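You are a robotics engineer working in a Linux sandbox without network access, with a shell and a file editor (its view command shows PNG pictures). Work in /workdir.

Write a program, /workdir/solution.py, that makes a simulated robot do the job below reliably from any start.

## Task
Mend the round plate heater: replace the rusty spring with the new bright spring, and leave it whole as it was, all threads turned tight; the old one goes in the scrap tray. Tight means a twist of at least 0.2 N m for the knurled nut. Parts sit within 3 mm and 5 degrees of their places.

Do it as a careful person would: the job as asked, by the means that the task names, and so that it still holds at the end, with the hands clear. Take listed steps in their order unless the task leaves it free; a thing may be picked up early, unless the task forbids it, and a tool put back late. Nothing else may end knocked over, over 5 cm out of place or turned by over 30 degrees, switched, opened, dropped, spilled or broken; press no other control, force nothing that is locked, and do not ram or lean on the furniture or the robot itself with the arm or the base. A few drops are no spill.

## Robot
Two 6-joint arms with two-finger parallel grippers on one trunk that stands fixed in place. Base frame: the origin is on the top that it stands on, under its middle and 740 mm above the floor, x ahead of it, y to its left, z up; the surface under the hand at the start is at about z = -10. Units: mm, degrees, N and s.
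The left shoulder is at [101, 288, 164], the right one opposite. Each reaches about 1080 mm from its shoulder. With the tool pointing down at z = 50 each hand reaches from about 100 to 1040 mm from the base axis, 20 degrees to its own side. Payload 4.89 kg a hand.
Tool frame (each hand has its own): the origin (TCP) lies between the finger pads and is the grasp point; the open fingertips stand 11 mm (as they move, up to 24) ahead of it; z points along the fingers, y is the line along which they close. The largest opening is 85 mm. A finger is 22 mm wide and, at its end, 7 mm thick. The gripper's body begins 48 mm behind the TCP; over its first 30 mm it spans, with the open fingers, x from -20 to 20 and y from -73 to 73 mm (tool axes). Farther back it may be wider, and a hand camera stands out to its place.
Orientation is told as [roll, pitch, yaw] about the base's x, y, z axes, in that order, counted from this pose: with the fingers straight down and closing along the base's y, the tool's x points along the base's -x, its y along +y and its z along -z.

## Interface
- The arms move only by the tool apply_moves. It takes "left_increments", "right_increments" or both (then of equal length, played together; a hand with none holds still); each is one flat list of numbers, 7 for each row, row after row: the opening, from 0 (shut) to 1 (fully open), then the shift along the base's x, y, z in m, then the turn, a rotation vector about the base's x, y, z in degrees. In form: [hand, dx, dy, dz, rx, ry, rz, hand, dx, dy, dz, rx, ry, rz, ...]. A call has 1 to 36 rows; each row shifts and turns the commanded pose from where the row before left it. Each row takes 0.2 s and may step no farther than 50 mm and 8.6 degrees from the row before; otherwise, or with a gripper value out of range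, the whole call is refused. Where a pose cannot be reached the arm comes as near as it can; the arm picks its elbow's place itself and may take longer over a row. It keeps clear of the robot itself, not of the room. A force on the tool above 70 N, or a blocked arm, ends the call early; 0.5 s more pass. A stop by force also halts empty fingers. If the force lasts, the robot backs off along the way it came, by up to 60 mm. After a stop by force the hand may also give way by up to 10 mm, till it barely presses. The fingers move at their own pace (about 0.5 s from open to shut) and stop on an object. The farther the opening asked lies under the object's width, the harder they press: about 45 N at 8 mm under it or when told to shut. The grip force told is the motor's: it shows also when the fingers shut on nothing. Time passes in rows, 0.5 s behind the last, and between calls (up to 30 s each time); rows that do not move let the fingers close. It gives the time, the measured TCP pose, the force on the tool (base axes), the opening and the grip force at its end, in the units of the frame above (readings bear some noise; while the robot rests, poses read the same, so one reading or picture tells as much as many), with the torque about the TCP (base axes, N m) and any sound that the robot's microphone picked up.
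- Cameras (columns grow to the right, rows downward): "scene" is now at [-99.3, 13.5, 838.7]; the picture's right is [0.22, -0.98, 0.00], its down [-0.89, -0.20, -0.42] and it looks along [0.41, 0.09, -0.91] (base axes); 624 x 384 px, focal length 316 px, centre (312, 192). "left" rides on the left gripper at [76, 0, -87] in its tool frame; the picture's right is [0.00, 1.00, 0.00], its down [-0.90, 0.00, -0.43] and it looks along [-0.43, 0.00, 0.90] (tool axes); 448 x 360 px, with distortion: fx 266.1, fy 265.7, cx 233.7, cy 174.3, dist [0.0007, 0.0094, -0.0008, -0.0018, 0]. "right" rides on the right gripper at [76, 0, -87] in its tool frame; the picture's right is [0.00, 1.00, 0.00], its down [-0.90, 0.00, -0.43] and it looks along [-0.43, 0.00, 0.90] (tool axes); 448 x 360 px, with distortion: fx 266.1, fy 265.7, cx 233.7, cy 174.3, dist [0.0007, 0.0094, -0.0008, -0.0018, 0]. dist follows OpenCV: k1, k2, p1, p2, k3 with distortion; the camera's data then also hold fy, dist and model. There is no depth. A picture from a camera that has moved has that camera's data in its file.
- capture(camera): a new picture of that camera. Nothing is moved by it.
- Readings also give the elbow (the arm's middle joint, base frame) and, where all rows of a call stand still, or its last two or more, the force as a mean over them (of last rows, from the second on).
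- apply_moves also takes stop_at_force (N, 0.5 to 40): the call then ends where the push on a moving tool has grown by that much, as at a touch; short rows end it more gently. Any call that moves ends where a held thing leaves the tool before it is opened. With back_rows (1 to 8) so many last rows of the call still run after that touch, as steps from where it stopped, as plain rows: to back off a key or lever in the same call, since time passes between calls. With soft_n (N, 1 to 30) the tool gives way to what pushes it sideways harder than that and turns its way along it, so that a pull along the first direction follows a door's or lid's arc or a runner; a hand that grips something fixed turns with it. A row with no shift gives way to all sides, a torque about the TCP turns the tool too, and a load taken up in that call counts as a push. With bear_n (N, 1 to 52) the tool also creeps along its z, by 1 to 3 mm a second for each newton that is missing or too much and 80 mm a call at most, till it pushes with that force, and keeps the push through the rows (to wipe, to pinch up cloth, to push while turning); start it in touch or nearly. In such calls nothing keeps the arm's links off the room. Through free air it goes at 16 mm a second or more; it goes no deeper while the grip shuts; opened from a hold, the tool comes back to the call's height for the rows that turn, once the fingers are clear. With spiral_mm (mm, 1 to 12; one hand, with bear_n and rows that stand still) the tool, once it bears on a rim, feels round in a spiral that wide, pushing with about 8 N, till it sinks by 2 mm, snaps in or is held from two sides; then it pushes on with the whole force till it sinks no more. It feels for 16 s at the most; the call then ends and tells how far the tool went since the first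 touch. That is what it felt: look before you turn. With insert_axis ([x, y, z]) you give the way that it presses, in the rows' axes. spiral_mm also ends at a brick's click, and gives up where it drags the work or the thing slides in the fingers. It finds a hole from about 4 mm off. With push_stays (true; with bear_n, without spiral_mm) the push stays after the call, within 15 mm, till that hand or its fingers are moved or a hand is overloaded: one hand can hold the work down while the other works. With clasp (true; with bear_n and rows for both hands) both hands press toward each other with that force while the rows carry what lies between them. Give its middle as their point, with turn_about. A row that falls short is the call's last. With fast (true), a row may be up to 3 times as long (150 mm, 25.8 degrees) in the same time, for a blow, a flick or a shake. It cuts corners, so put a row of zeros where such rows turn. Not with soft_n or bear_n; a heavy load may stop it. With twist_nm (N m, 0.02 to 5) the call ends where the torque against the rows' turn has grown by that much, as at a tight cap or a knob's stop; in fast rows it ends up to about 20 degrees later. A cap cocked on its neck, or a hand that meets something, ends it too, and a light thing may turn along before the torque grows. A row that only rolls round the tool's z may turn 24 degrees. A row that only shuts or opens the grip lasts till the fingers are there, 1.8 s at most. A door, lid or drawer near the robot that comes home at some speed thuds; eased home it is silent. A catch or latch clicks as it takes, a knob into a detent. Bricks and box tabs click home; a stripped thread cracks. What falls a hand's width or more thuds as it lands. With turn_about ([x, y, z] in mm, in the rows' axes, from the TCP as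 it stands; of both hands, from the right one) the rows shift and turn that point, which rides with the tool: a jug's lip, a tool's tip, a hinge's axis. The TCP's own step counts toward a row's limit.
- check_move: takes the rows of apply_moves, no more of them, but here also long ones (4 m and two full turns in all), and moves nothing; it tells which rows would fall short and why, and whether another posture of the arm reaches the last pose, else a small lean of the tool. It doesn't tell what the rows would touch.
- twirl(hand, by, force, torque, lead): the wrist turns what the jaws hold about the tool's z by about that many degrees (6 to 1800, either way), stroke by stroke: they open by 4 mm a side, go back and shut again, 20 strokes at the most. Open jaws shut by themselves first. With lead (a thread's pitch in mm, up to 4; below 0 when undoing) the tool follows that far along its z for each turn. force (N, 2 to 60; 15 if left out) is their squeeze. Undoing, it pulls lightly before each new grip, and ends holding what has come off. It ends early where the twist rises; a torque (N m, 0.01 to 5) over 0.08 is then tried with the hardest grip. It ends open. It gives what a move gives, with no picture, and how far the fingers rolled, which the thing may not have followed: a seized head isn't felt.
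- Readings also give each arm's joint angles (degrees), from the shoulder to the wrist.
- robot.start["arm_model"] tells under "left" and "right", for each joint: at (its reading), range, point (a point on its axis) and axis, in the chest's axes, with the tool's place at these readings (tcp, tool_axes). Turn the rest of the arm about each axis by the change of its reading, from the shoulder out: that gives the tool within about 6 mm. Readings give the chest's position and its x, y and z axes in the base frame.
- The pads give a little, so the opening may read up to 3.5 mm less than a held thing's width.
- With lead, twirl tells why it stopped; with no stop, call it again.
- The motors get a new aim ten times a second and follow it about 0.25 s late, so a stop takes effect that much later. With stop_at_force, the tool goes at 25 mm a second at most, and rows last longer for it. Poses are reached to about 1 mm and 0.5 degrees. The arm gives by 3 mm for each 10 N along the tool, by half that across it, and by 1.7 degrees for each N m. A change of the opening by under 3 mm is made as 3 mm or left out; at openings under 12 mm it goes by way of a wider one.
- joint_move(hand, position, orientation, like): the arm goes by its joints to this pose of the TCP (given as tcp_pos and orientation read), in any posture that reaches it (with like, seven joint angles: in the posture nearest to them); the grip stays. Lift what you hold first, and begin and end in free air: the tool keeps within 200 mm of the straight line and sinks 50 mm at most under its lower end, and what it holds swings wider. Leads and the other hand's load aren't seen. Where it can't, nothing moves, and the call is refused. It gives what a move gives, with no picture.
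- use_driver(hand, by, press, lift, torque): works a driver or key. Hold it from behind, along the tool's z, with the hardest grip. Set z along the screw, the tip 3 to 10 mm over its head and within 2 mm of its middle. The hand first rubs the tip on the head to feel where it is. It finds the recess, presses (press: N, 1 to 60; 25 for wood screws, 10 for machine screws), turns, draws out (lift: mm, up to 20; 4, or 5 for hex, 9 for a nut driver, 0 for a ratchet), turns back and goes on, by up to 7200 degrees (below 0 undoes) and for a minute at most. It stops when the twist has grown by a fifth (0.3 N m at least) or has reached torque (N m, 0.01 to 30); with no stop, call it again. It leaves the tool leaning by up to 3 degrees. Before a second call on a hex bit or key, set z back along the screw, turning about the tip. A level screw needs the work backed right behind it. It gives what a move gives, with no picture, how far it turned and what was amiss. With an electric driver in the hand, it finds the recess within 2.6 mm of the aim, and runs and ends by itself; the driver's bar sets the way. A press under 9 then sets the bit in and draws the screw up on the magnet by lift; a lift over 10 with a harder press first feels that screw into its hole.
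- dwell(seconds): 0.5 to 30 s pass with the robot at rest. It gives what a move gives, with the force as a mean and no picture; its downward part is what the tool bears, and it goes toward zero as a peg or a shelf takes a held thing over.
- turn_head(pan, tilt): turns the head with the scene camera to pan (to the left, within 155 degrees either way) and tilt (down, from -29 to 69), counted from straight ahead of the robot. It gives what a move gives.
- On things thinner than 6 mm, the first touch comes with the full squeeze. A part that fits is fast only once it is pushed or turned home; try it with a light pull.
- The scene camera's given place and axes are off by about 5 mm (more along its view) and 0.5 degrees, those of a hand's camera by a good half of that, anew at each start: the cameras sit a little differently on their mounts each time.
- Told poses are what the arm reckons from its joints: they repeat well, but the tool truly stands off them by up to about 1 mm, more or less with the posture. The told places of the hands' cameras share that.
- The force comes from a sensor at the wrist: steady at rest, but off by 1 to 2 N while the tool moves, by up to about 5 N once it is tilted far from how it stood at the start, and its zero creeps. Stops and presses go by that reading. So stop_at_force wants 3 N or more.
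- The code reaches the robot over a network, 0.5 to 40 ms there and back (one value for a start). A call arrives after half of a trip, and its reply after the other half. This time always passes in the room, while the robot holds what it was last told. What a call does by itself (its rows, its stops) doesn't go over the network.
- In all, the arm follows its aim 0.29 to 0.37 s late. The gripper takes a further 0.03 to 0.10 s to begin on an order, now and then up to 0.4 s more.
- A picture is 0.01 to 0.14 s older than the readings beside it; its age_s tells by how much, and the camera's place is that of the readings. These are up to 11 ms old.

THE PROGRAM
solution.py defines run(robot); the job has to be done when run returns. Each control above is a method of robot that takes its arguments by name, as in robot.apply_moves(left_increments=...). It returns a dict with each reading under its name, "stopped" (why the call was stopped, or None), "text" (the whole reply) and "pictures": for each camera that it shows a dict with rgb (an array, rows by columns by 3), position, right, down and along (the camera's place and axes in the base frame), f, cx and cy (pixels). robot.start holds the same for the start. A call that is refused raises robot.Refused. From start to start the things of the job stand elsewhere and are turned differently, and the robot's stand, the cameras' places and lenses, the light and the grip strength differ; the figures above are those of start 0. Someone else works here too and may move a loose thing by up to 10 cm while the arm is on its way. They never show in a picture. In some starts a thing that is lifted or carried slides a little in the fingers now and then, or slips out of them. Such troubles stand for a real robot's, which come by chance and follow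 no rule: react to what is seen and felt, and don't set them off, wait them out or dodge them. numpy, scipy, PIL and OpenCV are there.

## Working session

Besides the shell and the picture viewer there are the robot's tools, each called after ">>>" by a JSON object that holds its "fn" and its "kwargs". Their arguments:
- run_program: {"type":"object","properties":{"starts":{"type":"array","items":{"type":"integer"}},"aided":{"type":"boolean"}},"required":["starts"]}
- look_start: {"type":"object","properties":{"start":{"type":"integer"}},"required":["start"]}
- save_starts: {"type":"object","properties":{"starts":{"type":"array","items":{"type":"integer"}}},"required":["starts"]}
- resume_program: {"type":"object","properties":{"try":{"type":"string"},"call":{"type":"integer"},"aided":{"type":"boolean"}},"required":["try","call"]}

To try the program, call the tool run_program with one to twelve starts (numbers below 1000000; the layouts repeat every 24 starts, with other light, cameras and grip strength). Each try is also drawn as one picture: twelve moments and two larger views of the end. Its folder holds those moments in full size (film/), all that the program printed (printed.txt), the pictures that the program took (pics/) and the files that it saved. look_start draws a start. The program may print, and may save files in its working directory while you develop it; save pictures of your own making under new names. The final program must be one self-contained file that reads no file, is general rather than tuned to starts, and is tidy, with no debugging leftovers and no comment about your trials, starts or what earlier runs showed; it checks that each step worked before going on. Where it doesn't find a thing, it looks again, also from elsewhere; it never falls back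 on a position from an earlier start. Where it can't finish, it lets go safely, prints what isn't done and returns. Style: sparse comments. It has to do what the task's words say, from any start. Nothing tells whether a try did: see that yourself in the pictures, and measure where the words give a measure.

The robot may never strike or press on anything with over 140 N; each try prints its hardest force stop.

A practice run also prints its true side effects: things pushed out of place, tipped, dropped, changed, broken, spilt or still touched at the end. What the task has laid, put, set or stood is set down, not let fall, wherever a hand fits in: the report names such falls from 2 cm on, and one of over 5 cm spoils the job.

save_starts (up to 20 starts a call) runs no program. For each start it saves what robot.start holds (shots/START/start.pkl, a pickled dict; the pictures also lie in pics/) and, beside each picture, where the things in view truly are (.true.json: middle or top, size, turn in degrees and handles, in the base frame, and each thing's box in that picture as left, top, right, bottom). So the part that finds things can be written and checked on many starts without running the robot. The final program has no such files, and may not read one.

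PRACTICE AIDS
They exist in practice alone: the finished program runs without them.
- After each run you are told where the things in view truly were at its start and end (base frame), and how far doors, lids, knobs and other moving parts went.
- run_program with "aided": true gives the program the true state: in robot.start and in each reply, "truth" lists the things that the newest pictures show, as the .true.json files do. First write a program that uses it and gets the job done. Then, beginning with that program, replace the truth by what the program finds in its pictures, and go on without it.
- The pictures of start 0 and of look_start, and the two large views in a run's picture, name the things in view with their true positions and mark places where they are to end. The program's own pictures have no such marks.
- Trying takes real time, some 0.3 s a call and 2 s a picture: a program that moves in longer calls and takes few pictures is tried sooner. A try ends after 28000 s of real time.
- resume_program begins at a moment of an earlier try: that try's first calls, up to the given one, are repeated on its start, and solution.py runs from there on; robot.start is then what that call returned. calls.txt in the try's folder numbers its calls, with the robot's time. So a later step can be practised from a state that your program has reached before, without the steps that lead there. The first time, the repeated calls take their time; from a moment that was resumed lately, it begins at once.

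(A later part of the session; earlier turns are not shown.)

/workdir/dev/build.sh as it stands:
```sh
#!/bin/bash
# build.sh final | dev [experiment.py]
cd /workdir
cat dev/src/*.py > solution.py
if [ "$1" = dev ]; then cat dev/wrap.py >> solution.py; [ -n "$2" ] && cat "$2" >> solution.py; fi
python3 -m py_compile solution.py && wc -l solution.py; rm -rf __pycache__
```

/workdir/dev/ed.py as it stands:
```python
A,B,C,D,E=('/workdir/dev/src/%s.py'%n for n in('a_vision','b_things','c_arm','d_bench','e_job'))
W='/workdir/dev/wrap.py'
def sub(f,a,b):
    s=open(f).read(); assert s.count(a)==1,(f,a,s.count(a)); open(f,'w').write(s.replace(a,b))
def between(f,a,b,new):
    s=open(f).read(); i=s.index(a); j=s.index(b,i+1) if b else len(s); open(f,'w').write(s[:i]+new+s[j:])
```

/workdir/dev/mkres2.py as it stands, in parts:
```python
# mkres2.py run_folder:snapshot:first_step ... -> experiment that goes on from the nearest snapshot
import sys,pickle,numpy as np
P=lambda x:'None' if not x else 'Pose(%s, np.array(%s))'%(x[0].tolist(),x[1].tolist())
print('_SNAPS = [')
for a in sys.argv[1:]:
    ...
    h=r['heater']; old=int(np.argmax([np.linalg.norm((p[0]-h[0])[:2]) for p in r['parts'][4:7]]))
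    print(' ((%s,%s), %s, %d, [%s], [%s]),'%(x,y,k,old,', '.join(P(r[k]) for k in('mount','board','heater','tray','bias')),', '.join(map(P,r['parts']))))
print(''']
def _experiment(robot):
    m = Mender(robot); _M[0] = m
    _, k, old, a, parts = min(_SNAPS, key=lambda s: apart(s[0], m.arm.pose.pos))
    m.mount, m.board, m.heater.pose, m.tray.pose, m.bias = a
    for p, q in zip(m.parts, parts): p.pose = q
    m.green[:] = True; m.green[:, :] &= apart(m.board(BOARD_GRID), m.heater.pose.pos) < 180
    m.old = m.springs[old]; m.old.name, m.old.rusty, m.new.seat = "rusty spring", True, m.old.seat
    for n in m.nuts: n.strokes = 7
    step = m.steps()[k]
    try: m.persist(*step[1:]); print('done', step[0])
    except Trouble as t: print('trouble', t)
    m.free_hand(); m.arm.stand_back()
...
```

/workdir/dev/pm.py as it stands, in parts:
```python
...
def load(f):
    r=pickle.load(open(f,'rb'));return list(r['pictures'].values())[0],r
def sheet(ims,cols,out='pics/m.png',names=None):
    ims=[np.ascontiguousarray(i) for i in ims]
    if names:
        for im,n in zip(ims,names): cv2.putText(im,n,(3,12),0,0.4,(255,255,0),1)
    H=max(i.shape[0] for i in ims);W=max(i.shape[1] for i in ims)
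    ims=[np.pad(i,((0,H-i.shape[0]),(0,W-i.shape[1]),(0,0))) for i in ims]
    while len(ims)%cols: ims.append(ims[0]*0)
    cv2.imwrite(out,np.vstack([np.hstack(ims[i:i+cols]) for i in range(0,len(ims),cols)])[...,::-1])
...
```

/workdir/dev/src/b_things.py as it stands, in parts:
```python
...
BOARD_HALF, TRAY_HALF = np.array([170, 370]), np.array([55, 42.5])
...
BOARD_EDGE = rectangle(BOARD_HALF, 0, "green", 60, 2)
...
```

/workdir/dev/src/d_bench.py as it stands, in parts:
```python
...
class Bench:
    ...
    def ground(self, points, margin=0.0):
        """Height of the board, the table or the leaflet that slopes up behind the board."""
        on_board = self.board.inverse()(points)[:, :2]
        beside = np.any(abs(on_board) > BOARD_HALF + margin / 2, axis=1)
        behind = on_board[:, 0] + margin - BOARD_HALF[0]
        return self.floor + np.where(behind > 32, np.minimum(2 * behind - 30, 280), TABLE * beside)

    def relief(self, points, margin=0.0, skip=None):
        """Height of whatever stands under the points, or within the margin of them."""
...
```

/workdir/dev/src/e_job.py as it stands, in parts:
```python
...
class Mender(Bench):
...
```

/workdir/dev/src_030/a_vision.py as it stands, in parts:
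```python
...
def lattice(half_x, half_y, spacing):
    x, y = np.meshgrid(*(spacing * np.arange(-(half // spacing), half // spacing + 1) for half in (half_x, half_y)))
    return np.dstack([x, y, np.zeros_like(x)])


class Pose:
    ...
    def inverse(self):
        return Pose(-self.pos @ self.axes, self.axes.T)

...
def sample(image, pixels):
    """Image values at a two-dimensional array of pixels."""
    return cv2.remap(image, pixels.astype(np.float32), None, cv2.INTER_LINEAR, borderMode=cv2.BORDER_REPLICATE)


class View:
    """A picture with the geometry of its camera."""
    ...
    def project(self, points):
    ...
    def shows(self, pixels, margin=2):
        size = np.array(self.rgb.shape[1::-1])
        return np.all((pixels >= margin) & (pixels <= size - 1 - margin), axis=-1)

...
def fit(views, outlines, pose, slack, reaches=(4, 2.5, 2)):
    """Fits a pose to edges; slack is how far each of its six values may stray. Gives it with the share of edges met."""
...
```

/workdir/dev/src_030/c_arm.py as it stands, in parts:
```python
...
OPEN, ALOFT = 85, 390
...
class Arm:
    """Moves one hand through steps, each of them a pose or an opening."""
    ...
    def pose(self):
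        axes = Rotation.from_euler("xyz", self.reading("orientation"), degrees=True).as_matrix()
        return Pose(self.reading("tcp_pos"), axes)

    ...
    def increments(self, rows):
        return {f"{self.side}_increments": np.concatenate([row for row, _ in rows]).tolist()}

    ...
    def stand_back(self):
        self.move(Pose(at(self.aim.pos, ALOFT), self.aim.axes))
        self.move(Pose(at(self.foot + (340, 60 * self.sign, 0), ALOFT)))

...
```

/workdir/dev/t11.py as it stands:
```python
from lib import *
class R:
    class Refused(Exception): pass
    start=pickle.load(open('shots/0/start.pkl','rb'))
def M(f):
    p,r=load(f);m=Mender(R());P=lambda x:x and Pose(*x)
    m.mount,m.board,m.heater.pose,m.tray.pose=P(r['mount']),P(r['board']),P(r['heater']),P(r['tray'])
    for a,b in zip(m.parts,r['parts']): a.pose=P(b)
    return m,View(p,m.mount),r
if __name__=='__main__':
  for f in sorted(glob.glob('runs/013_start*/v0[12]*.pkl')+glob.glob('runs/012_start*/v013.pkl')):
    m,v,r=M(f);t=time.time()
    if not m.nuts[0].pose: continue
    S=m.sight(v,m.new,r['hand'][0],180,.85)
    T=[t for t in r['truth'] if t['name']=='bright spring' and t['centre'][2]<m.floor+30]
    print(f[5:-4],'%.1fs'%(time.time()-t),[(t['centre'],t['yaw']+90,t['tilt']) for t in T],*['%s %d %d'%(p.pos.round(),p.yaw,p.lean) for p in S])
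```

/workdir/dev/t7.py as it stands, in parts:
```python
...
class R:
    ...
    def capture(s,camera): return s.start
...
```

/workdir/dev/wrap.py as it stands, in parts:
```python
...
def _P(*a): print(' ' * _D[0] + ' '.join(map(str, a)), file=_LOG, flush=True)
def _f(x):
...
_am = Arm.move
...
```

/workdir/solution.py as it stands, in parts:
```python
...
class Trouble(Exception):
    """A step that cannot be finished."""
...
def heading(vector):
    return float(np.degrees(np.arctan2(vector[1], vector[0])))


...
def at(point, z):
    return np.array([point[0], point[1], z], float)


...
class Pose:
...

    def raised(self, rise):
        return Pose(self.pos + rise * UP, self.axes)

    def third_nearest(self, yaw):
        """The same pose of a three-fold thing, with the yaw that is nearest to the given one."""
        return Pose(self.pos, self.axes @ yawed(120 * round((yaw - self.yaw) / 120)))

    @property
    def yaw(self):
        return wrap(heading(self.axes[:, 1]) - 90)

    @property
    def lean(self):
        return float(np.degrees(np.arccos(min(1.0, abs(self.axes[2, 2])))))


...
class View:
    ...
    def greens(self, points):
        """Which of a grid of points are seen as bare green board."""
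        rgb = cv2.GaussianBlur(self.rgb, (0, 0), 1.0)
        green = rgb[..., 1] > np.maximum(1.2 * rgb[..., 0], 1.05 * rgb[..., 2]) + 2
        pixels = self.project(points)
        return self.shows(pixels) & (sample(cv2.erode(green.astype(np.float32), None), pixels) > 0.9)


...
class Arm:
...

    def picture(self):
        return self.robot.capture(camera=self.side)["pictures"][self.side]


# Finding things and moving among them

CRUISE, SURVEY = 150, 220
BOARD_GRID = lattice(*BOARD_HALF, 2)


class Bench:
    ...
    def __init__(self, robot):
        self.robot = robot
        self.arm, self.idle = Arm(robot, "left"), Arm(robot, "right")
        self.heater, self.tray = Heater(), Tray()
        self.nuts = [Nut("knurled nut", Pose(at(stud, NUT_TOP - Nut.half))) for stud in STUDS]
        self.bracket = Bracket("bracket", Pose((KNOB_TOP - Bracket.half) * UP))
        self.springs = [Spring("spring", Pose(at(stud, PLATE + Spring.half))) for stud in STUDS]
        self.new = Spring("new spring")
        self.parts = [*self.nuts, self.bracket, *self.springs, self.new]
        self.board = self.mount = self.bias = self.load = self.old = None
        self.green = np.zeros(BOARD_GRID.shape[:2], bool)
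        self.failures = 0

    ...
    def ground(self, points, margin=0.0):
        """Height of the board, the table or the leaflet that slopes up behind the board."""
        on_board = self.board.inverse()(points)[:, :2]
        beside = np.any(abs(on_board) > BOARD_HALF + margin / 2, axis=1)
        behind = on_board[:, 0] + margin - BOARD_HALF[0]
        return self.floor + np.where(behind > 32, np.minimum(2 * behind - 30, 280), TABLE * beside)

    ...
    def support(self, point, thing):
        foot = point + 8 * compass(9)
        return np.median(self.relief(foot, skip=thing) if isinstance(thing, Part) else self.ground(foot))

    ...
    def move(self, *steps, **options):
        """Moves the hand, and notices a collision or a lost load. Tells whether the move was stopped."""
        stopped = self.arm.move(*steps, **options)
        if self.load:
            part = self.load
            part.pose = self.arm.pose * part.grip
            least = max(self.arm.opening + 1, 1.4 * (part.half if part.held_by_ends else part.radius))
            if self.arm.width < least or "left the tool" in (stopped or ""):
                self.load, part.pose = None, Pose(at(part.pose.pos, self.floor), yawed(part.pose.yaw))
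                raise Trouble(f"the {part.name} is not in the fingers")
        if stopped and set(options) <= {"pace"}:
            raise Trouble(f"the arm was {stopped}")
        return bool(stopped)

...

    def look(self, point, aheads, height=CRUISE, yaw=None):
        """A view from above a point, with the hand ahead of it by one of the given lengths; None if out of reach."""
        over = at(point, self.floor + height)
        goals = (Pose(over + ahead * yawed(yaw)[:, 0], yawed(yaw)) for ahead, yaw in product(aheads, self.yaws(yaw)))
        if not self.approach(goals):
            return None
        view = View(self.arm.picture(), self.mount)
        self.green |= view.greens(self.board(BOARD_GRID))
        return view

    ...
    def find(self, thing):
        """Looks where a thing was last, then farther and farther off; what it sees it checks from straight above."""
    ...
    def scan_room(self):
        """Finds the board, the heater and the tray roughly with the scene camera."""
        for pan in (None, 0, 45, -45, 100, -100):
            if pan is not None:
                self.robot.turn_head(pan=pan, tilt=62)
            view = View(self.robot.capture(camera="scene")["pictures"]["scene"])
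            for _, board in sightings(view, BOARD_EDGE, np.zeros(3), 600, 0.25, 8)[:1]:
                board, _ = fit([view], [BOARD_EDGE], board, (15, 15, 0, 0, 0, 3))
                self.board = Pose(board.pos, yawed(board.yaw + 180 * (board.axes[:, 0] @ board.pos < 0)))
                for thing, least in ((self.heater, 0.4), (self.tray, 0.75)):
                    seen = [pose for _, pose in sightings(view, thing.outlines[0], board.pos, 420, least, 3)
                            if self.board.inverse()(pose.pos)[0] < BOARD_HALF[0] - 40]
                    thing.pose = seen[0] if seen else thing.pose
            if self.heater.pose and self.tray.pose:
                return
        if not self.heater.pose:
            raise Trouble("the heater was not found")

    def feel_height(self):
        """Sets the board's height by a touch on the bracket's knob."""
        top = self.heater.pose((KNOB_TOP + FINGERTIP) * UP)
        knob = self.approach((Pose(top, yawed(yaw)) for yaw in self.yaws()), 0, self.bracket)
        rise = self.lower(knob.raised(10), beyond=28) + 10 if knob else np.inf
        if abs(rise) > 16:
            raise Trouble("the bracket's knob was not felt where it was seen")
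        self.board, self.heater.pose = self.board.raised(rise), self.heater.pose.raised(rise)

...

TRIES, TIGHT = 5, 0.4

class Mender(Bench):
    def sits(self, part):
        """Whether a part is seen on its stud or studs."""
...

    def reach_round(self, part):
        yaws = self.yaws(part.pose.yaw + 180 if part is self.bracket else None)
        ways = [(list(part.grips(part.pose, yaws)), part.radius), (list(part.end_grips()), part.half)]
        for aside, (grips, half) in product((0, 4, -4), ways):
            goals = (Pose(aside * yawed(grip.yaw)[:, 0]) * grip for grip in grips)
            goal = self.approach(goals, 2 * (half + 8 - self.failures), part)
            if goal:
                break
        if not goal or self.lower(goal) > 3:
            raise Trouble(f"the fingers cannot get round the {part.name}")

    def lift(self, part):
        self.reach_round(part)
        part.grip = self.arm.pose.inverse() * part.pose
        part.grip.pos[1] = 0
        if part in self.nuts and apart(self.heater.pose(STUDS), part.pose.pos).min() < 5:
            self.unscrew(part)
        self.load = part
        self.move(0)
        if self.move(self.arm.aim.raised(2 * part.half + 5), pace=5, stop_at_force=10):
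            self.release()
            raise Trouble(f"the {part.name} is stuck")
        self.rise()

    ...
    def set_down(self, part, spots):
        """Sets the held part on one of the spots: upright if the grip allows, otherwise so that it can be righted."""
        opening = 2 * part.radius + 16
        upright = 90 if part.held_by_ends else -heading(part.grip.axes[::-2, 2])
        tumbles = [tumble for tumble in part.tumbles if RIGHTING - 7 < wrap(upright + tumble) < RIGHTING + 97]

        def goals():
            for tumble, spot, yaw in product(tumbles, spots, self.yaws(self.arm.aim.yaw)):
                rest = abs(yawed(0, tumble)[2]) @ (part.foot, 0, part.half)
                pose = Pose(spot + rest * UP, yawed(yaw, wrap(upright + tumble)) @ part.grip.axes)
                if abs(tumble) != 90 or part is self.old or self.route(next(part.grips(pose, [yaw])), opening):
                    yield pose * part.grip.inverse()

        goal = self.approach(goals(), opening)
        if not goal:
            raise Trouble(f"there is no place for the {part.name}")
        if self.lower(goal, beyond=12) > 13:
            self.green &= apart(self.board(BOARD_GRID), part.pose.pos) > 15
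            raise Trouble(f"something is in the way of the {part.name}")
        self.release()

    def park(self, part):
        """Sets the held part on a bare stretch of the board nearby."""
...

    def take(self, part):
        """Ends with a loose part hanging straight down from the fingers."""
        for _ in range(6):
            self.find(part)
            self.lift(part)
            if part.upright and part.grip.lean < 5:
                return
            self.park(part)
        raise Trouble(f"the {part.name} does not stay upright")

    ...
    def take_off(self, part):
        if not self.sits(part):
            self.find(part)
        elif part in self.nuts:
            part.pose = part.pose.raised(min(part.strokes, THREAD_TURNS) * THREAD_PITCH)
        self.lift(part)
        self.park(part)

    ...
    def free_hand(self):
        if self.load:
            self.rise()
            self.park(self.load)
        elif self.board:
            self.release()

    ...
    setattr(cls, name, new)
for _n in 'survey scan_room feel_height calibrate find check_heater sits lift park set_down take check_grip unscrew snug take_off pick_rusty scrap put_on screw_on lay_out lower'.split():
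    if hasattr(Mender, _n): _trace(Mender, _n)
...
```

View /workdir/runs/037_start5000/film.png

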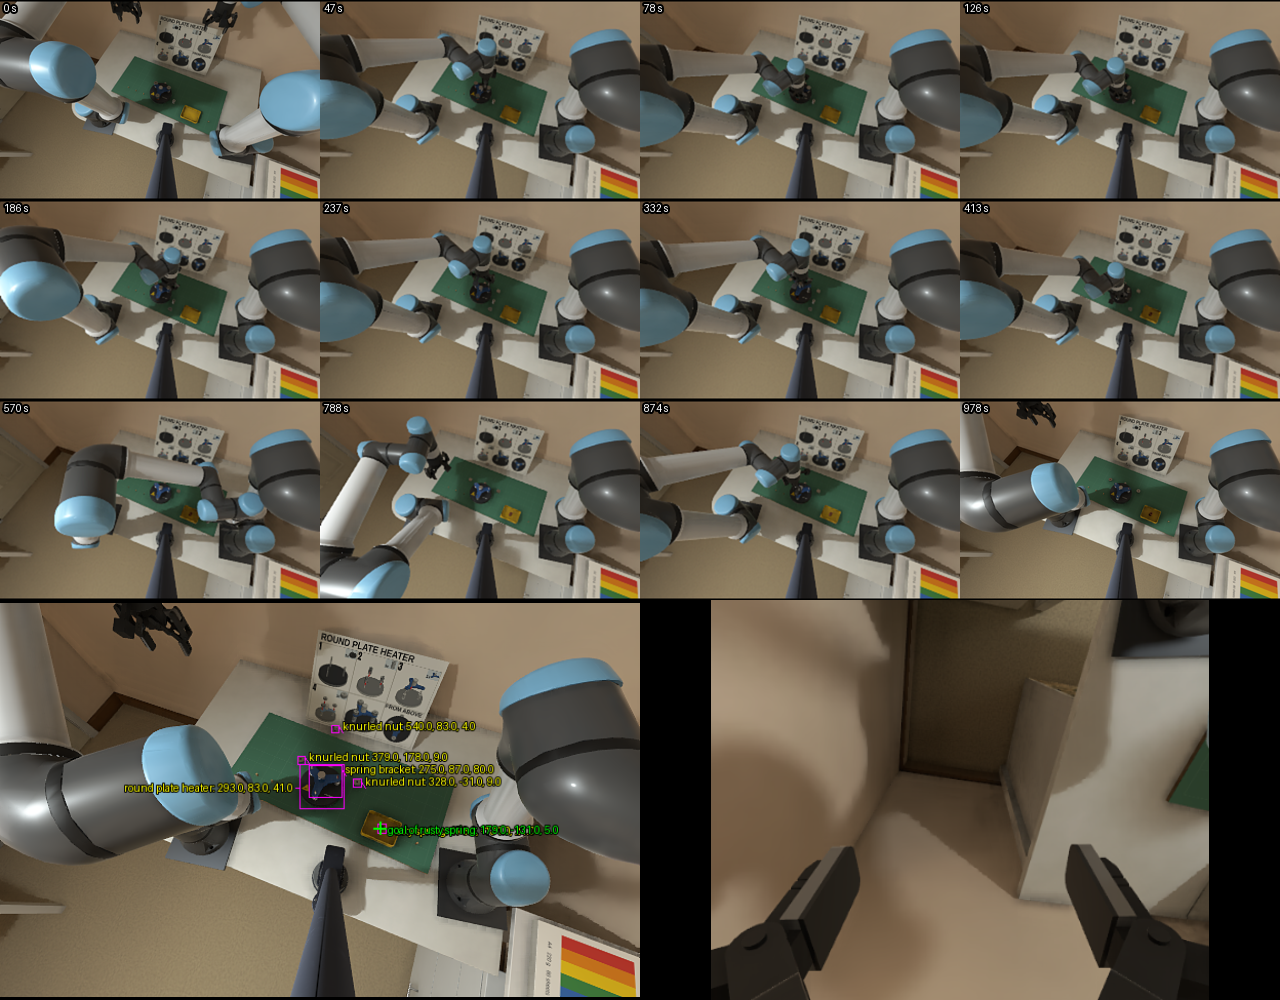

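```bash
cd /workdir && cat > dev/t45.py <<'E'
from t11 import *
ims=[];names=[]
c=np.array([540,83,4.])
for f in sorted(glob.glob('runs/037_start5000/v*.pkl'))[36:]:
    m,v,r=M(f);p=v.project(c)
    if v.shows(p,15) and len(ims)<18:
        im=cv2.getRectSubPix(np.ascontiguousarray(r['pictures']['left']['rgb']),(80,80),tuple(map(float,p)))
        ims.append(cv2.resize(im,None,fx=3,fy=3,interpolation=cv2.INTER_CUBIC));names.append(f[-8:-4]+' %d,%d'%tuple(p))
print(m.board.inverse()(c),m.board.yaw)
sheet(ims,6,names=names)
E
python3 dev/t45.py
```

```text
[200.9  103.46   2.9 ] -13.58927755761897
```

View /workdir/pics/m.png

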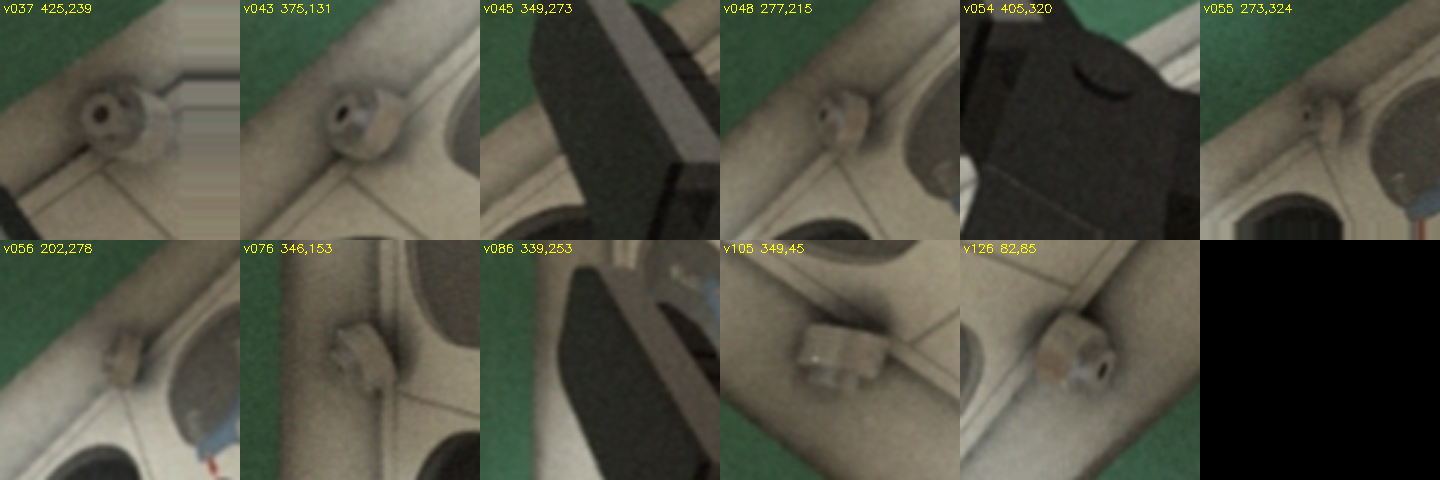

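```bash
cd /workdir && ls runs/037_start5000/pics/*scene.png runs/030_start3003/pics/*scene.png; cat > dev/x2.py <<'E'
def _experiment(robot):
    m = Mender(robot); _M[0] = m
    m.arm.stand_back()
    robot.capture(camera='scene'); robot.capture(camera='scene')
E
dev/build.sh dev dev/x2.py
```

```text
runs/030_start3003/pics/000_scene.png
runs/030_start3003/pics/007_scene.png
runs/037_start5000/pics/000_scene.png
runs/037_start5000/pics/007_scene.png
1191 solution.py
```

>>> {"fn": "resume_program", "kwargs": {"try": "037_start5000", "call": 264, "aided": true}}

```text
start 5000: the program ran to its end; ended at 474 s after 4 calls; force stops 0; side effects: none; picture: runs/038_start5000/film.png
truly, at the start (base frame, mm): round plate heater middle [293.0, 84.0, 41.0], turned -101.0 degrees; bright spring middle [244.0, -13.0, 17.0], turned -5.0 degrees; spring bracket middle [275.0, 87.0, 80.0], turned -101.0 degrees; knurled nut middle [237.0, 95.0, 75.0], turned -101.0 degrees; knurled nut middle [305.0, 35.0, 75.0], turned -101.0 degrees; knurled nut middle [322.0, 124.0, 75.0], turned -101.0 degrees; scrap tray top [179.0, -131.0, 5.0], turned -104.0 degrees; leaflet middle [633.0, -18.0, 125.0], turned -99.0 degrees; green project board middle [321.0, 31.0, 4.0], turned -104.0 degrees
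truly, at the end (base frame, mm): round plate heater middle [293.0, 83.0, 41.0], turned -101.0 degrees; spring bracket middle [275.0, 87.0, 80.0], turned -101.0 degrees; knurled nut middle [540.0, 83.0, 4.0], turned 98.0 degrees; knurled nut middle [328.0, -31.0, 9.0], turned 59.0 degrees; knurled nut middle [379.0, 178.0, 9.0], turned 71.0 degrees; rusty spring middle [178.0, -131.0, 21.0], turned -101.0 degrees; scrap tray top [179.0, -131.0, 5.0], turned -104.0 degrees
real 5 s, 4 calls, 2 pictures, 0 refusals
```

>>> {"fn": "resume_program", "kwargs": {"try": "030_start3003", "call": 414, "aided": true}}

```text
start 3003: the program ran to its end; ended at 725 s after 4 calls; force stops 0; side effects: none; picture: runs/039_start3003/film.png
truly, at the start (base frame, mm): round plate heater middle [381.0, 79.0, 43.0], turned -103.0 degrees; bright spring middle [259.0, 85.0, 19.0], turned 151.0 degrees; bright spring middle [411.0, 118.0, 47.0], turned -103.0 degrees; spring bracket middle [363.0, 83.0, 82.0], turned -103.0 degrees; knurled nut middle [325.0, 92.0, 77.0], turned -103.0 degrees; knurled nut middle [391.0, 30.0, 77.0], turned -103.0 degrees; knurled nut middle [411.0, 118.0, 77.0], turned -103.0 degrees; scrap tray top [279.0, -65.0, 7.0], turned 11.0 degrees; leaflet middle [649.0, -3.0, 127.0], turned -95.0 degrees; green project board middle [355.0, 35.0, 6.0], turned -97.0 degrees; scrap tray middle [279.0, -65.0, 16.0], turned 11.0 degrees
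truly, at the end (base frame, mm): round plate heater middle [378.0, 79.0, 43.0], turned -103.0 degrees; bright spring middle [388.0, 30.0, 47.0], turned -103.0 degrees; bright spring middle [409.0, 118.0, 47.0], turned -103.0 degrees; spring bracket middle [360.0, 83.0, 82.0], turned -103.0 degrees; knurled nut middle [323.0, 92.0, 77.0], turned 77.0 degrees; knurled nut middle [388.0, 30.0, 77.0], turned 56.0 degrees; knurled nut middle [549.0, 67.0, 8.0], turned 118.0 degrees; rusty spring middle [279.0, -65.0, 23.0], turned -103.0 degrees; scrap tray top [279.0, -65.0, 7.0], turned 11.0 degrees
real 5 s, 4 calls, 2 pictures, 0 refusals
```

```bash
cd /workdir && cat > dev/t46.py <<'E'
from t11 import *
ims=[];names=[]
G=lattice(*(BOARD_HALF+130),2)
for a,b,snap,c in (('037_start5000','038_start5000',40,(540,83,4)),('030_start3003','039_start3003',55,(549,67,8))):
    m,_,_=M('runs/%s/v%03d.pkl'%(a,snap));R_=[]
    for d in (a,b):
        v=View(pickle.load(open('runs/%s/v001.pkl'%d,'rb'))['pictures']['scene'])
        board,sh=fit([v],[BOARD_EDGE],m.board,(15,15,15,0,0,3),(8,4,2));print(board.pos,board.yaw,sh,m.board.pos)
        R_.append(sample(v.rgb,v.project(board(G))))
    ch=np.log((R_[1]+20)/(R_[0]+20));ch-=np.median(ch,axis=(0,1))
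    ch=cv2.GaussianBlur(np.linalg.norm(ch,axis=2),(0,0),4)
    pk=(ch==ndimage.maximum_filter(ch,25))&(ch>.06)
    P=m.board(G)[pk];kn=m.relief(P,25.,m.nuts[0 if '5000' in a else 2])>m.ground(P,25.)
    print(np.median(ch),c)
    for s,p,k in sorted(zip(ch[pk],P,kn),key=lambda x:-x[0]): print('  %.2f'%s,p,k)
    ims+=[np.rot90(x).astype(np.uint8).copy() for x in (R_[0],R_[1],np.dstack([np.clip(ch*800,0,255)]*3))];names+=[a,b,'change']
sheet(ims,3,names=names)
E
python3 dev/t46.py
```

```text
[319.66  28.49  -0.25] -13.988537492589046 0.9666666666666667 [320.41  29.64   1.1 ]
[319.85  28.32  -0.37] -13.943192811766636 0.95 [320.41  29.64   1.1 ]
0.029522756 (540, 83, 4)
  0.77 [ 180.52 -132.01    1.1 ] True
  0.71 [353.8   40.09   1.1 ] True
  0.61 [244.68  99.39   1.1 ] True
  0.58 [252.82 -11.63   1.1 ] False
  0.50 [334.47 -31.37   1.1 ] True
  0.43 [361.81 132.81   1.1 ] True
  0.42 [546.49  88.16   1.1 ] False
  0.36 [379.93 173.69   1.1 ] True
  0.20 [ 97.89 385.9    1.1 ] False
  0.12 [228.11  47.84   1.1 ] True
  0.09 [298.07 158.5    1.1 ] True
  0.09 [ 152.09 -343.25    1.1 ] False
  0.08 [ -42.53 -331.18    1.1 ] False
  0.08 [ 154.61 -417.93    1.1 ] False
  0.08 [ 237.93 -464.82    1.1 ] False
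  0.08 [  43.29 -325.18    1.1 ] False
  0.07 [ 23.6  -40.58   1.1 ] False
  0.07 [174.85 159.48   1.1 ] False
  0.07 [229.02 179.31   1.1 ] False
  0.07 [568.46   8.78   1.1 ] False
  0.07 [71.63 21.88  1.1 ] False
  0.07 [448.72  -1.37   1.1 ] False
  0.07 [630.34  34.97   1.1 ] False
  0.06 [ 82.2 -28.    1.1] False
  0.06 [27.64  1.65  1.1 ] False
  0.06 [609.34  -9.33   1.1 ] False
  0.06 [ -45.9  -396.21    1.1 ] False
[366.25  39.61  -9.26] -7.71650783495258 0.9541666666666667 [354.26  34.77   2.6 ]
[366.28  39.61  -9.13] -7.739404998111183 0.9625 [354.26  34.77   2.6 ]
0.021670805 (549, 67, 8)
  0.78 [548.02  68.89   2.6 ] False
  0.73 [333.7   95.81   2.6 ] True
  0.70 [286.97 -67.65   2.6 ] True
  0.55 [265.98  86.17   2.6 ] False
  0.50 [450.31 125.51   2.6 ] True
  0.41 [409.57  25.81   2.6 ] True
  0.21 [351.29  43.2    2.6 ] True
  0.15 [120.75 326.14   2.6 ] False
  0.14 [548.56 137.36   2.6 ] False
  0.12 [289.56 546.82   2.6 ] False
  0.11 [240.92 512.62   2.6 ] False
  0.11 [315.04 428.73   2.6 ] False
  0.10 [394.73 533.61   2.6 ] False
  0.10 [261.67 356.82   2.6 ] False
  0.08 [317.14 188.59   2.6 ] False
  0.07 [658.65  50.97   2.6 ] False
  0.07 [137.42 426.84   2.6 ] False
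  0.07 [575.5  -33.33   2.6 ] False
  0.07 [ 562.03 -156.61    2.6 ] False
  0.07 [145.58 379.46   2.6 ] False
  0.06 [226.42 316.9    2.6 ] False
  0.06 [189.69 297.32   2.6 ] False
  0.06 [193.44 343.21   2.6 ] False
```

View /workdir/pics/m.png

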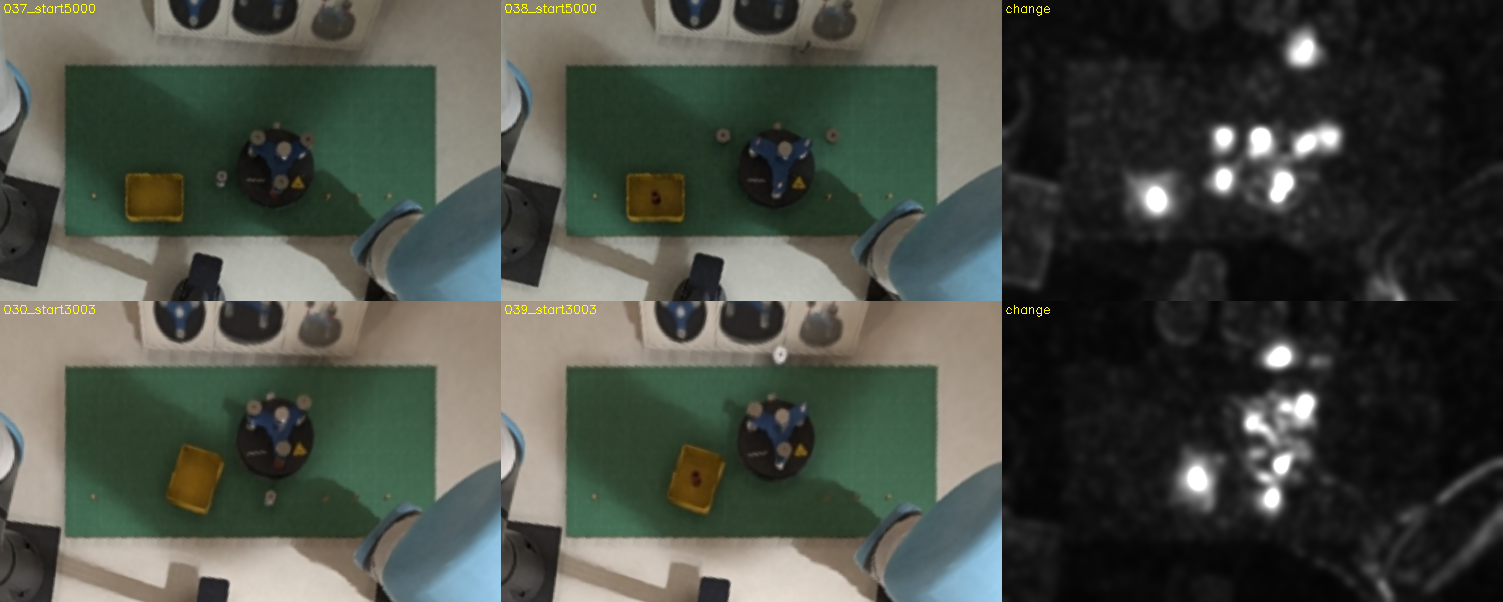

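```bash
cd /workdir/dev && python3 - <<'E'
from ed import *
sub(D,'''        self.board = self.mount = self.bias = self.load = self.old = None
        self.green = np.zeros(BOARD_GRID.shape[:2], bool)
''','''        self.scene = self.board = self.mount = self.bias = self.load = self.old = None
        self.green = np.zeros(BOARD_GRID.shape[:2], bool)
        self.gap = GAPS[0]
''')
sub(D,'''CRUISE, SURVEY = 150, 220
''','''CRUISE, SURVEY = 150, 220
GAPS = 32, 62  # how far behind the board the fingers may go down: usually, and for a part that lies there
''')
sub(D,'np.where(behind > 32,','np.where(behind > self.gap,')
sub(D,'''            least = max(self.arm.opening + 1, 1.4 * (part.half if part.held_by_ends else part.radius))
''','''            least = max(self.arm.opening + 1, 1.4 * min(part.half, part.radius))
''')
sub(B,'''    @property
    def held_by_ends(self):
        return abs(self.grip.axes[1, 2]) > 0.9

''','')
sub(E,'''        upright = 90 if part.held_by_ends else -heading(part.grip.axes[::-2, 2])
''','''        held_by_ends = abs(part.grip.axes[1, 2]) > 0.9
        upright = 90 if held_by_ends else -heading(part.grip.axes[::-2, 2])
''')
sub(D,'''        for pan in (None, 0, 45, -45, 100, -100):''','''        for pan in (None, 45, -45, 100, -100, 0):''')
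sub(D,'''            view = View(self.robot.capture(camera="scene")["pictures"]["scene"])
''','''            view = self.scene = View(self.picture("scene"))
''')
sub(D,'View(self.arm.picture(), self.mount)','View(self.picture(self.arm.side), self.mount)')
sub(C,'''
    def picture(self):
        return self.robot.capture(camera=self.side)["pictures"][self.side]
''','')
sub(D,'''    def look(self, point''','''    def picture(self, camera):
        return self.robot.capture(camera=camera)["pictures"][camera]

    def look(self, point''')
sub(D,'''    def feel_height''','''    def strays(self, part):
        """Places where something unknown has turned up since the room was scanned, the plainest first."""
        self.arm.stand_back()
        view, grid = View(self.picture("scene")), lattice(*BOARD_HALF + 130, 2)
        shown, _ = fit([view], [BOARD_EDGE], self.board, (15, 15, 15, 0, 0, 3), (8, 4, 2))
        change = sample(np.log((view.rgb + 20) / (self.scene.rgb + 20)), view.project(shown(grid)))
        change = cv2.GaussianBlur(np.linalg.norm(change - np.median(change, axis=(0, 1)), axis=2), (0, 0), 4)
        peaks = (change > 0.25) & (change == ndimage.maximum_filter(change, 25)) & ~view.greens(shown(grid))
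        points = self.board(grid[peaks])[np.argsort(-change[peaks])]
        return points[self.relief(points, 10, part) <= np.maximum(self.ground(points, 10), self.floor + 8)]

    def feel_height''')
sub(E,'def reach_round(self, part):','def reach_round(self, part, play=PLAY):')
sub(E,'2 * (half + 8 - self.failures)','2 * (half + play - self.failures)')
sub(E,'''    def lift(self, part):
        self.reach_round(part)''','''    def lift(self, part, play=PLAY):
        self.reach_round(part, play)''')
sub(E,'TRIES, TIGHT = 5, 0.4','TRIES = 5\nPLAY = 8  # between an open finger and the part\nTIGHT = 0.4  # N m')
sub(E,'opening = 2 * part.radius + 16','opening = 2 * (part.radius + PLAY)')
sub(E,'''    def take(self, part):''','''    def retrieve(self, part):
        """Finds a part; for a small one that is not made out, fetches what has turned up and looks at that."""
        with suppress(Trouble):
            return self.find(part)
        for point, tip in product([] if part is self.bracket else self.strays(part)[:4], (3, 11)):
            self.gap = np.clip(self.board.inverse()(point)[0] - BOARD_HALF[0] + 22, *GAPS)
            part.pose = Pose(at(point, self.support(point, part) + tip + part.bite - part.half))
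            with suppress(Trouble):
                self.lift(part, 2 * PLAY)
                self.park(part)
                return self.find(part)
            self.free_hand()
        raise Trouble(f"the {part.name} was not found")

    def take(self, part):''')
sub(E,'''            self.find(part)
            self.lift(part)
            if part.upright''','''            self.retrieve(part)
            self.lift(part)
            if part.upright''')
sub(E,'''        if not self.sits(part):
            self.find(part)''','''        if not self.sits(part):
            self.retrieve(part)''')
sub(E,'''        self.find(part)
        self.find(self.tray)''','''        self.retrieve(part)
        self.find(self.tray)''')
sub(W,"lay_out lower'","lay_out lower strays'")
s=open('mkres2.py').read()
s=s.replace("print('_SNAPS = [')","import base64,zlib\nprint('import base64,zlib\\n_SNAPS = [')")
s=s.replace("[%s], [%s]),'%(","[%s], [%s], %r),'%(").replace("r['parts']))))","r['parts'])),base64.b64encode(zlib.compress(pickle.dumps(pickle.load(open('runs/%s/v001.pkl'%d,'rb'))['pictures']['scene'])))))")
s=s.replace("_, k, old, a, parts =","_, k, old, a, parts, sc =").replace("    m.green[:] = True;","    m.scene = View(_pk.loads(zlib.decompress(base64.b64decode(sc))))\n    m.green[:] = True;")
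open('mkres2.py','w').write(s)
E
cd ..; python3 dev/mkres2.py 037_start5000:37:10:302:81 030_start3003:53:12:388:77 > dev/x2.py; dev/build.sh dev dev/x2.py; ls -la solution.py
```

```text
1232 solution.py
-rw-r--r-- 1 agent agent 1462089 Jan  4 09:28 solution.py
```

>>> {"fn": "resume_program", "kwargs": {"try": "037_start5000", "call": 264, "aided": true}}

```text
start 5000: the program ran to its end; ended at 829 s after 536 calls; force stops 0; side effects: none; picture: runs/040_start5000/film.png
truly, at the start (base frame, mm): round plate heater middle [293.0, 84.0, 41.0], turned -101.0 degrees; bright spring middle [244.0, -13.0, 17.0], turned -5.0 degrees; spring bracket middle [275.0, 87.0, 80.0], turned -101.0 degrees; knurled nut middle [237.0, 95.0, 75.0], turned -101.0 degrees; knurled nut middle [305.0, 35.0, 75.0], turned -101.0 degrees; knurled nut middle [322.0, 124.0, 75.0], turned -101.0 degrees; scrap tray top [179.0, -131.0, 5.0], turned -104.0 degrees; leaflet middle [633.0, -18.0, 125.0], turned -99.0 degrees; green project board middle [321.0, 31.0, 4.0], turned -104.0 degrees
truly, at the end (base frame, mm): round plate heater middle [292.0, 84.0, 41.0], turned -102.0 degrees; bright spring middle [303.0, 35.0, 45.0], turned -101.0 degrees; bright spring middle [321.0, 123.0, 45.0], turned -101.0 degrees; spring bracket middle [274.0, 87.0, 80.0], turned -102.0 degrees; knurled nut middle [236.0, 95.0, 75.0], turned 75.0 degrees; knurled nut middle [328.0, -31.0, 9.0], turned 59.0 degrees; knurled nut middle [379.0, 178.0, 9.0], turned 71.0 degrees; rusty spring middle [178.0, -131.0, 21.0], turned -101.0 degrees; scrap tray top [179.0, -131.0, 5.0], turned -104.0 degrees
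done screw nut 1 tight
real 587 s, 536 calls, 43 pictures, 311 refusals
```

>>> {"fn": "resume_program", "kwargs": {"try": "030_start3003", "call": 414, "aided": true}}

```text
start 3003: the program ran to its end; ended at 1064 s after 569 calls; force stops 0; side effects: none; picture: runs/041_start3003/film.png
truly, at the start (base frame, mm): round plate heater middle [381.0, 79.0, 43.0], turned -103.0 degrees; bright spring middle [259.0, 85.0, 19.0], turned 151.0 degrees; bright spring middle [411.0, 118.0, 47.0], turned -103.0 degrees; spring bracket middle [363.0, 83.0, 82.0], turned -103.0 degrees; knurled nut middle [325.0, 92.0, 77.0], turned -103.0 degrees; knurled nut middle [391.0, 30.0, 77.0], turned -103.0 degrees; knurled nut middle [411.0, 118.0, 77.0], turned -103.0 degrees; scrap tray top [279.0, -65.0, 7.0], turned 11.0 degrees; leaflet middle [649.0, -3.0, 127.0], turned -95.0 degrees; green project board middle [355.0, 35.0, 6.0], turned -97.0 degrees; scrap tray middle [279.0, -65.0, 16.0], turned 11.0 degrees
truly, at the end (base frame, mm): round plate heater middle [378.0, 79.0, 43.0], turned -103.0 degrees; bright spring middle [388.0, 30.0, 47.0], turned -103.0 degrees; bright spring middle [409.0, 118.0, 47.0], turned -103.0 degrees; spring bracket middle [360.0, 83.0, 82.0], turned -103.0 degrees; knurled nut middle [323.0, 92.0, 77.0], turned 77.0 degrees; knurled nut middle [388.0, 30.0, 77.0], turned 56.0 degrees; knurled nut middle [409.0, 118.0, 77.0], turned 114.0 degrees; rusty spring middle [279.0, -65.0, 23.0], turned -103.0 degrees; scrap tray top [279.0, -65.0, 7.0], turned 11.0 degrees
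done screw nut 3 tight
real 569 s, 569 calls, 37 pictures, 357 refusals
```

```bash
cd /workdir && for d in $(ls -d runs/* | tail -2); do echo $d; grep -v '^ *\.' $d/log.txt | grep -m1 -A32 '> strays' | cut -c1-190; done
```

```text
runs/040_start5000
   > strays knurled nut
    m#405 t579 (166.6 -203.5 390.0|68.6) -> (166.9 -202.9 152.4|68.6) F [0.2 0.3 0.1] T-0.04,0.00,0.03 w85.1 
    m#406 t583 (399.8 479.9 390.0|0.0) -> (399.6 479.6 389.4|-0.2) F [0.5 0.5 0.3] T-0.08,0.06,0.03 w85.1 
   < strays [548.9 89.6 1.1] (302.2 80.9 1.1|0.0)
   > lift knurled nut 16
    m#409 t587 (545.6 90.3 151.1|-11.4 L15.0) 58 -> (545.3 90.2 151.3|-11.5 L14.9) F [1.8 0.0 0.6] T0.02,0.29,0.03 w58.5 
    > lower (545.6 90.3 21.1|-11.4 L15.0)
     m#410 t593 (545.6 90.3 29.1|-11.4 L15.0) pace=5 stop=4 -> (545.5 90.2 30.1|-11.3 L15.0) F [-0.4 0.7 2.3] T-0.01,0.08,0.07 w58.5 
     m#411 t594 (545.6 90.3 21.1|-11.4 L15.0) pace=2 stop=4 -> (545.1 90.5 25.2|-11.4 L14.9) F [1.6 0.2 0.0] T-0.03,0.22,0.01 w58.5 row 5 TOUCH
    < lower 4.07 
   ! lift Trouble('the fingers cannot get round the knurled nut')
   m#412 t596 (545.6 90.3 151.1|-11.4 L15.0) pace=25 -> (545.5 90.7 151.6|-11.5 L14.9) F [1.0 -0.1 -0.3] T-0.01,0.14,0.00 w58.5 
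   > lift knurled nut 16
    m#414 t597 (545.6 90.3 151.1|-11.4 L15.0) 58 -> (545.7 90.7 151.5|-11.4 L14.9) F [1.4 0.0 -0.2] T-0.02,0.19,-0.02 w58.5 
    > lower (545.6 90.3 29.1|-11.4 L15.0)
     m#415 t603 (545.6 90.3 37.1|-11.4 L15.0) pace=5 stop=4 -> (545.9 90.1 37.7|-11.5 L15.0) F [1.0 -0.2 -0.1] T0.01,0.12,0.03 w58.5 
     m#416 t604 (545.6 90.3 29.1|-11.4 L15.0) pace=2 stop=4 -> (545.9 90.3 29.4|-11.5 L14.9) F [0.6 0.3 -0.1] T-0.03,0.08,0.03 w58.5 
    < lower 0.27 
    m#417 t606 0 -> (545.7 90.3 29.8|-11.4 L14.9) F [0.4 -0.2 0.7] T0.04,0.11,0.03 w27.0 
    m#418 t607 (545.6 90.3 50.1|-11.4 L15.0) pace=5 stop=10 -> (545.7 90.3 50.6|-11.4 L15.0) F [1.7 -0.4 -0.9] T0.05,0.21,0.02 w27.0 
    m#419 t609 (545.6 90.3 151.1|-11.4 L15.0) pace=25 -> (545.4 90.4 151.6|-11.4 L14.9) F [1.4 -0.6 -0.5] T0.10,0.18,0.01 w27.0 
   < lift  (548.4 89.8 130.3|0.1) grip (-2.5 0.0 -21.4|11.1 L14.9)
   > park knurled nut
    > set_down knurled nut [437.6 114.5 1.1]
     m#421 t610 (545.6 90.3 151.1|-11.4 L15.0) (434.6 115.1 151.1|-11.4 L14.9) -> (435.1 115.1 151.5|-11.4 L15.0) F [1.4 -0.4 -0.4] T0.07,0.17,0.05 w27.0 
     > lower (434.6 115.1 30.4|-11.4 L14.9)
      m#422 t616 (434.6 115.1 38.4|-11.4 L14.9) pace=5 stop=4 -> (434.9 114.9 38.8|-11.4 L15.0) F [1.3 0.0 -0.6] T0.02,0.12,0.05 w27.0 
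      m#423 t617 (434.6 115.1 18.4|-11.4 L14.9) pace=2 stop=4 -> (434.9 114.9 38.8|-11.4 L15.0) F [1.2 0.0 0.2] T0.00,0.12,0.05 w27.0 row 3 TOUCH
     < lower 8.40 
     m#424 t618 39.00 -> (434.9 114.9 38.8|-11.4 L15.0) F [1.3 0.2 -0.1] T-0.02,0.17,0.03 w39.1 
     m#425 t620 (434.6 115.1 151.1|-11.4 L14.9) pace=25 -> (434.6 115.0 151.1|-11.4 L15.0) F [1.0 0.6 -0.1] T-0.09,0.12,-0.02 w39.1 
    < set_down  (438.0 114.3 17.5|0.1)
   < park  (438.0 114.3 17.5|0.1)
runs/041_start3003
   > strays knurled nut
    m#439 t838 (-50.4 -223.6 390.0|-13.5) -> (-50.5 -224.2 270.6|-13.7 L0.4) F [0.4 0.6 0.3] T-0.07,0.06,-0.02 w85.1 
    m#440 t842 (399.9 480.1 390.0|0.0) -> (400.3 479.7 389.6|-0.2) F [0.3 -0.4 0.1] T0.06,0.04,0.00 w85.1 
   < strays [548.0 68.9 2.6] (387.1 76.8 2.6|19.9)
   > lift knurled nut 16
    m#443 t846 (544.7 69.7 152.6|-13.5 L15.0) 58 -> (544.4 69.1 152.6|-13.2 L15.2) F [0.7 0.4 0.5] T-0.04,0.14,-0.02 w58.2 
    > lower (544.7 69.7 22.6|-13.5 L15.0)
     m#444 t852 (544.7 69.7 30.6|-13.5 L15.0) pace=5 stop=4 -> (544.6 68.8 29.8|-13.1 L15.2) F [0.6 0.9 0.4] T-0.12,0.12,-0.03 w58.2 
     m#445 t854 (544.7 69.7 22.6|-13.5 L15.0) pace=2 stop=4 -> (544.4 69.7 23.2|-13.1 L15.2) F [-0.5 0.4 3.3] T0.02,0.13,0.02 w58.2 
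    < lower 0.57 
    m#446 t855 0 -> (544.4 69.9 21.7|-13.5 L15.2) F [1.7 -0.7 0.6] T0.10,0.23,0.02 w26.2 
    m#447 t857 (544.7 69.7 42.7|-13.5 L15.0) pace=5 stop=10 -> (544.5 69.8 42.9|-13.5 L15.2) F [0.5 0.7 -1.3] T-0.09,0.04,-0.05 w26.2 
    m#448 t859 (544.7 69.7 152.6|-13.5 L15.0) pace=25 -> (544.4 70.0 153.3|-13.5 L15.2) F [0.6 -0.1 -0.3] T0.03,0.09,-0.02 w26.2 
   < lift  (548.0 69.3 131.7|-0.4) grip (-2.1 0.0 -21.8|12.7 L15.2)
   > park knurled nut
    > set_down knurled nut [485.0 129.2 2.6]
     m#450 t860 (544.7 69.7 152.6|-13.5 L15.0) (481.4 130.1 152.6|-13.5 L15.2) -> (480.9 130.6 153.2|-13.4 L15.2) F [1.4 -0.1 0.3] T0.03,0.23,-0.02 w26.2 
     > lower (481.4 130.1 32.2|-13.5 L15.2)
      m#451 t865 (481.4 130.1 40.2|-13.5 L15.2) pace=5 stop=4 -> (481.5 130.3 40.7|-13.5 L15.4) F [1.4 0.7 0.6] T-0.09,0.24,-0.04 w26.2 
      m#452 t868 (481.4 130.1 20.2|-13.5 L15.2) pace=2 stop=4 -> (481.5 130.2 30.4|-13.5 L15.3) F [1.7 -0.3 0.2] T0.04,0.28,-0.02 w25.9 row 9 TOUCH
     < lower -1.80 
     m#453 t869 37.90 -> (481.5 130.2 30.4|-13.5 L15.3) F [1.5 -0.6 1.0] T0.08,0.27,-0.01 w37.8 
     m#454 t870 (481.4 130.1 152.6|-13.5 L15.2) pace=25 -> (481.3 130.4 153.2|-13.5 L15.3) F [0.2 0.0 -0.3] T0.01,0.03,-0.03 w37.8 
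    < set_down  (485.2 129.4 8.8|-0.4)
   < park  (485.2 129.4 8.8|-0.4)
   > find knurled nut
    m#456 t872 (485.2 129.4 152.6|-13.5) 85 -> (485.2 129.9 152.8|-13.5 L0.4) F [0.2 0.1 0.8] T0.00,0.02,0.00 w85.1 
    m#459 t875 (536.7 117.0 152.6|-13.5) 85 -> (536.7 117.8 152.6|-13.5 L0.4) F [1.2 0.4 0.4] T-0.07,0.16,0.02 w85.1 
   < find  (487.7 128.7 10.6|0.0) true [489.0, 129.0, 11.0] 134.0/180
   > lift knurled nut
    m#462 t878 (478.5 130.9 152.6|-13.5 L25.0) 42 -> (478.4 131.4 153.3|-13.4 L25.1) F [1.1 0.3 0.3] T-0.02,0.18,-0.07 w41.9 
    > lower (478.5 130.9 32.0|-13.5 L25.0)
     m#463 t883 (478.5 130.9 40.0|-13.5 L25.0) pace=5 stop=4 -> (478.7 131.5 40.3|-13.4 L25.1) F [0.9 0.2 0.2] T-0.01,0.16,-0.04 w41.9 
```

```bash
cd /workdir && cat > dev/t45.py <<'E'
from t11 import *
ims=[];names=[]
c=np.array(eval(sys.argv[2]),float);size=int(sys.argv[3]);first=int(sys.argv[4]);most=int(sys.argv[5])
for f in sorted(glob.glob('runs/%s/v*.pkl'%sys.argv[1]))[first:]:
    if 'left' not in pickle.load(open(f,'rb'))['pictures']: continue
    m,v,r=M(f);p=v.project(c)
    if v.shows(p,15) and p[1]<260 and len(ims)<most:
        im=cv2.getRectSubPix(np.ascontiguousarray(r['pictures']['left']['rgb']),(size,size),tuple(map(float,p)))
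        ims.append(cv2.resize(im,(240,240),interpolation=cv2.INTER_CUBIC));names.append(f[-8:-4]+' %d,%d'%tuple(p))
print(m.board.inverse()(c),m.heater.pose.inverse()(c))
sheet(ims,min(6,len(ims)),names=names)
E
python3 dev/t45.py 037_start5010 105,-24,22 120 34 6
cat > dev/x4.py <<'E'
# test of the recovery: lets parts fall from the moving hand
_rng = [None]; _drops = [0]; _am2 = Arm.move
def _dropmove(self, *steps, **k):
    m = _M[0]
    if _rng[0] is None: _rng[0] = np.random.default_rng(int(np.asarray(self.robot.start['pictures']['scene']['rgb']).sum()))
    g = _rng[0]
    if m and m.load and m.arm is self and not k and self.opening < 1 and _drops[0] < 4 and m.failures < 1:
        rows = list(self.rows(steps))
        if 3 <= len(rows) <= 30 and g.random() < (0.3 if m.load in m.nuts else 0.25):
            i = int(g.integers(0, len(rows) - 1)); _drops[0] += 1
            rows = (rows + [(np.zeros(7), rows[-1][1]) for _ in range(4)])[:i + 4]
            for row, _ in rows[i:i + 3]: row[0] = (self.width + 5) / OPEN
            self.reply = self.robot.apply_moves(**self.increments(rows)); self.aim = self.pose; _am(self, 0)
            _P('DROP', m.load.name, _f(rows[i][1]), _f(self.pose), 'call', _C[0], 'view', _N[0])
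            return 'the held thing left the tool'
    return _am2(self, *steps, **k)
Arm.move = _dropmove
E
dev/build.sh dev dev/x4.py
```

```text
[-188.69  -81.36   18.2 ] [242.38 -14.59  18.2 ]
1230 solution.pyTraceback (most recent call last):
  File "/workdir/dev/t45.py", line 11, in <module>
    sheet(ims,min(6,len(ims)),names=names)
    ~~~~~^^^^^^^^^^^^^^^^^^^^^^^^^^^^^^^^^
  File "/workdir/dev/pm.py", line 8, in sheet
    H=max(i.shape[0] for i in ims);W=max(i.shape[1] for i in ims)
ValueError: max() iterable argument is empty
```

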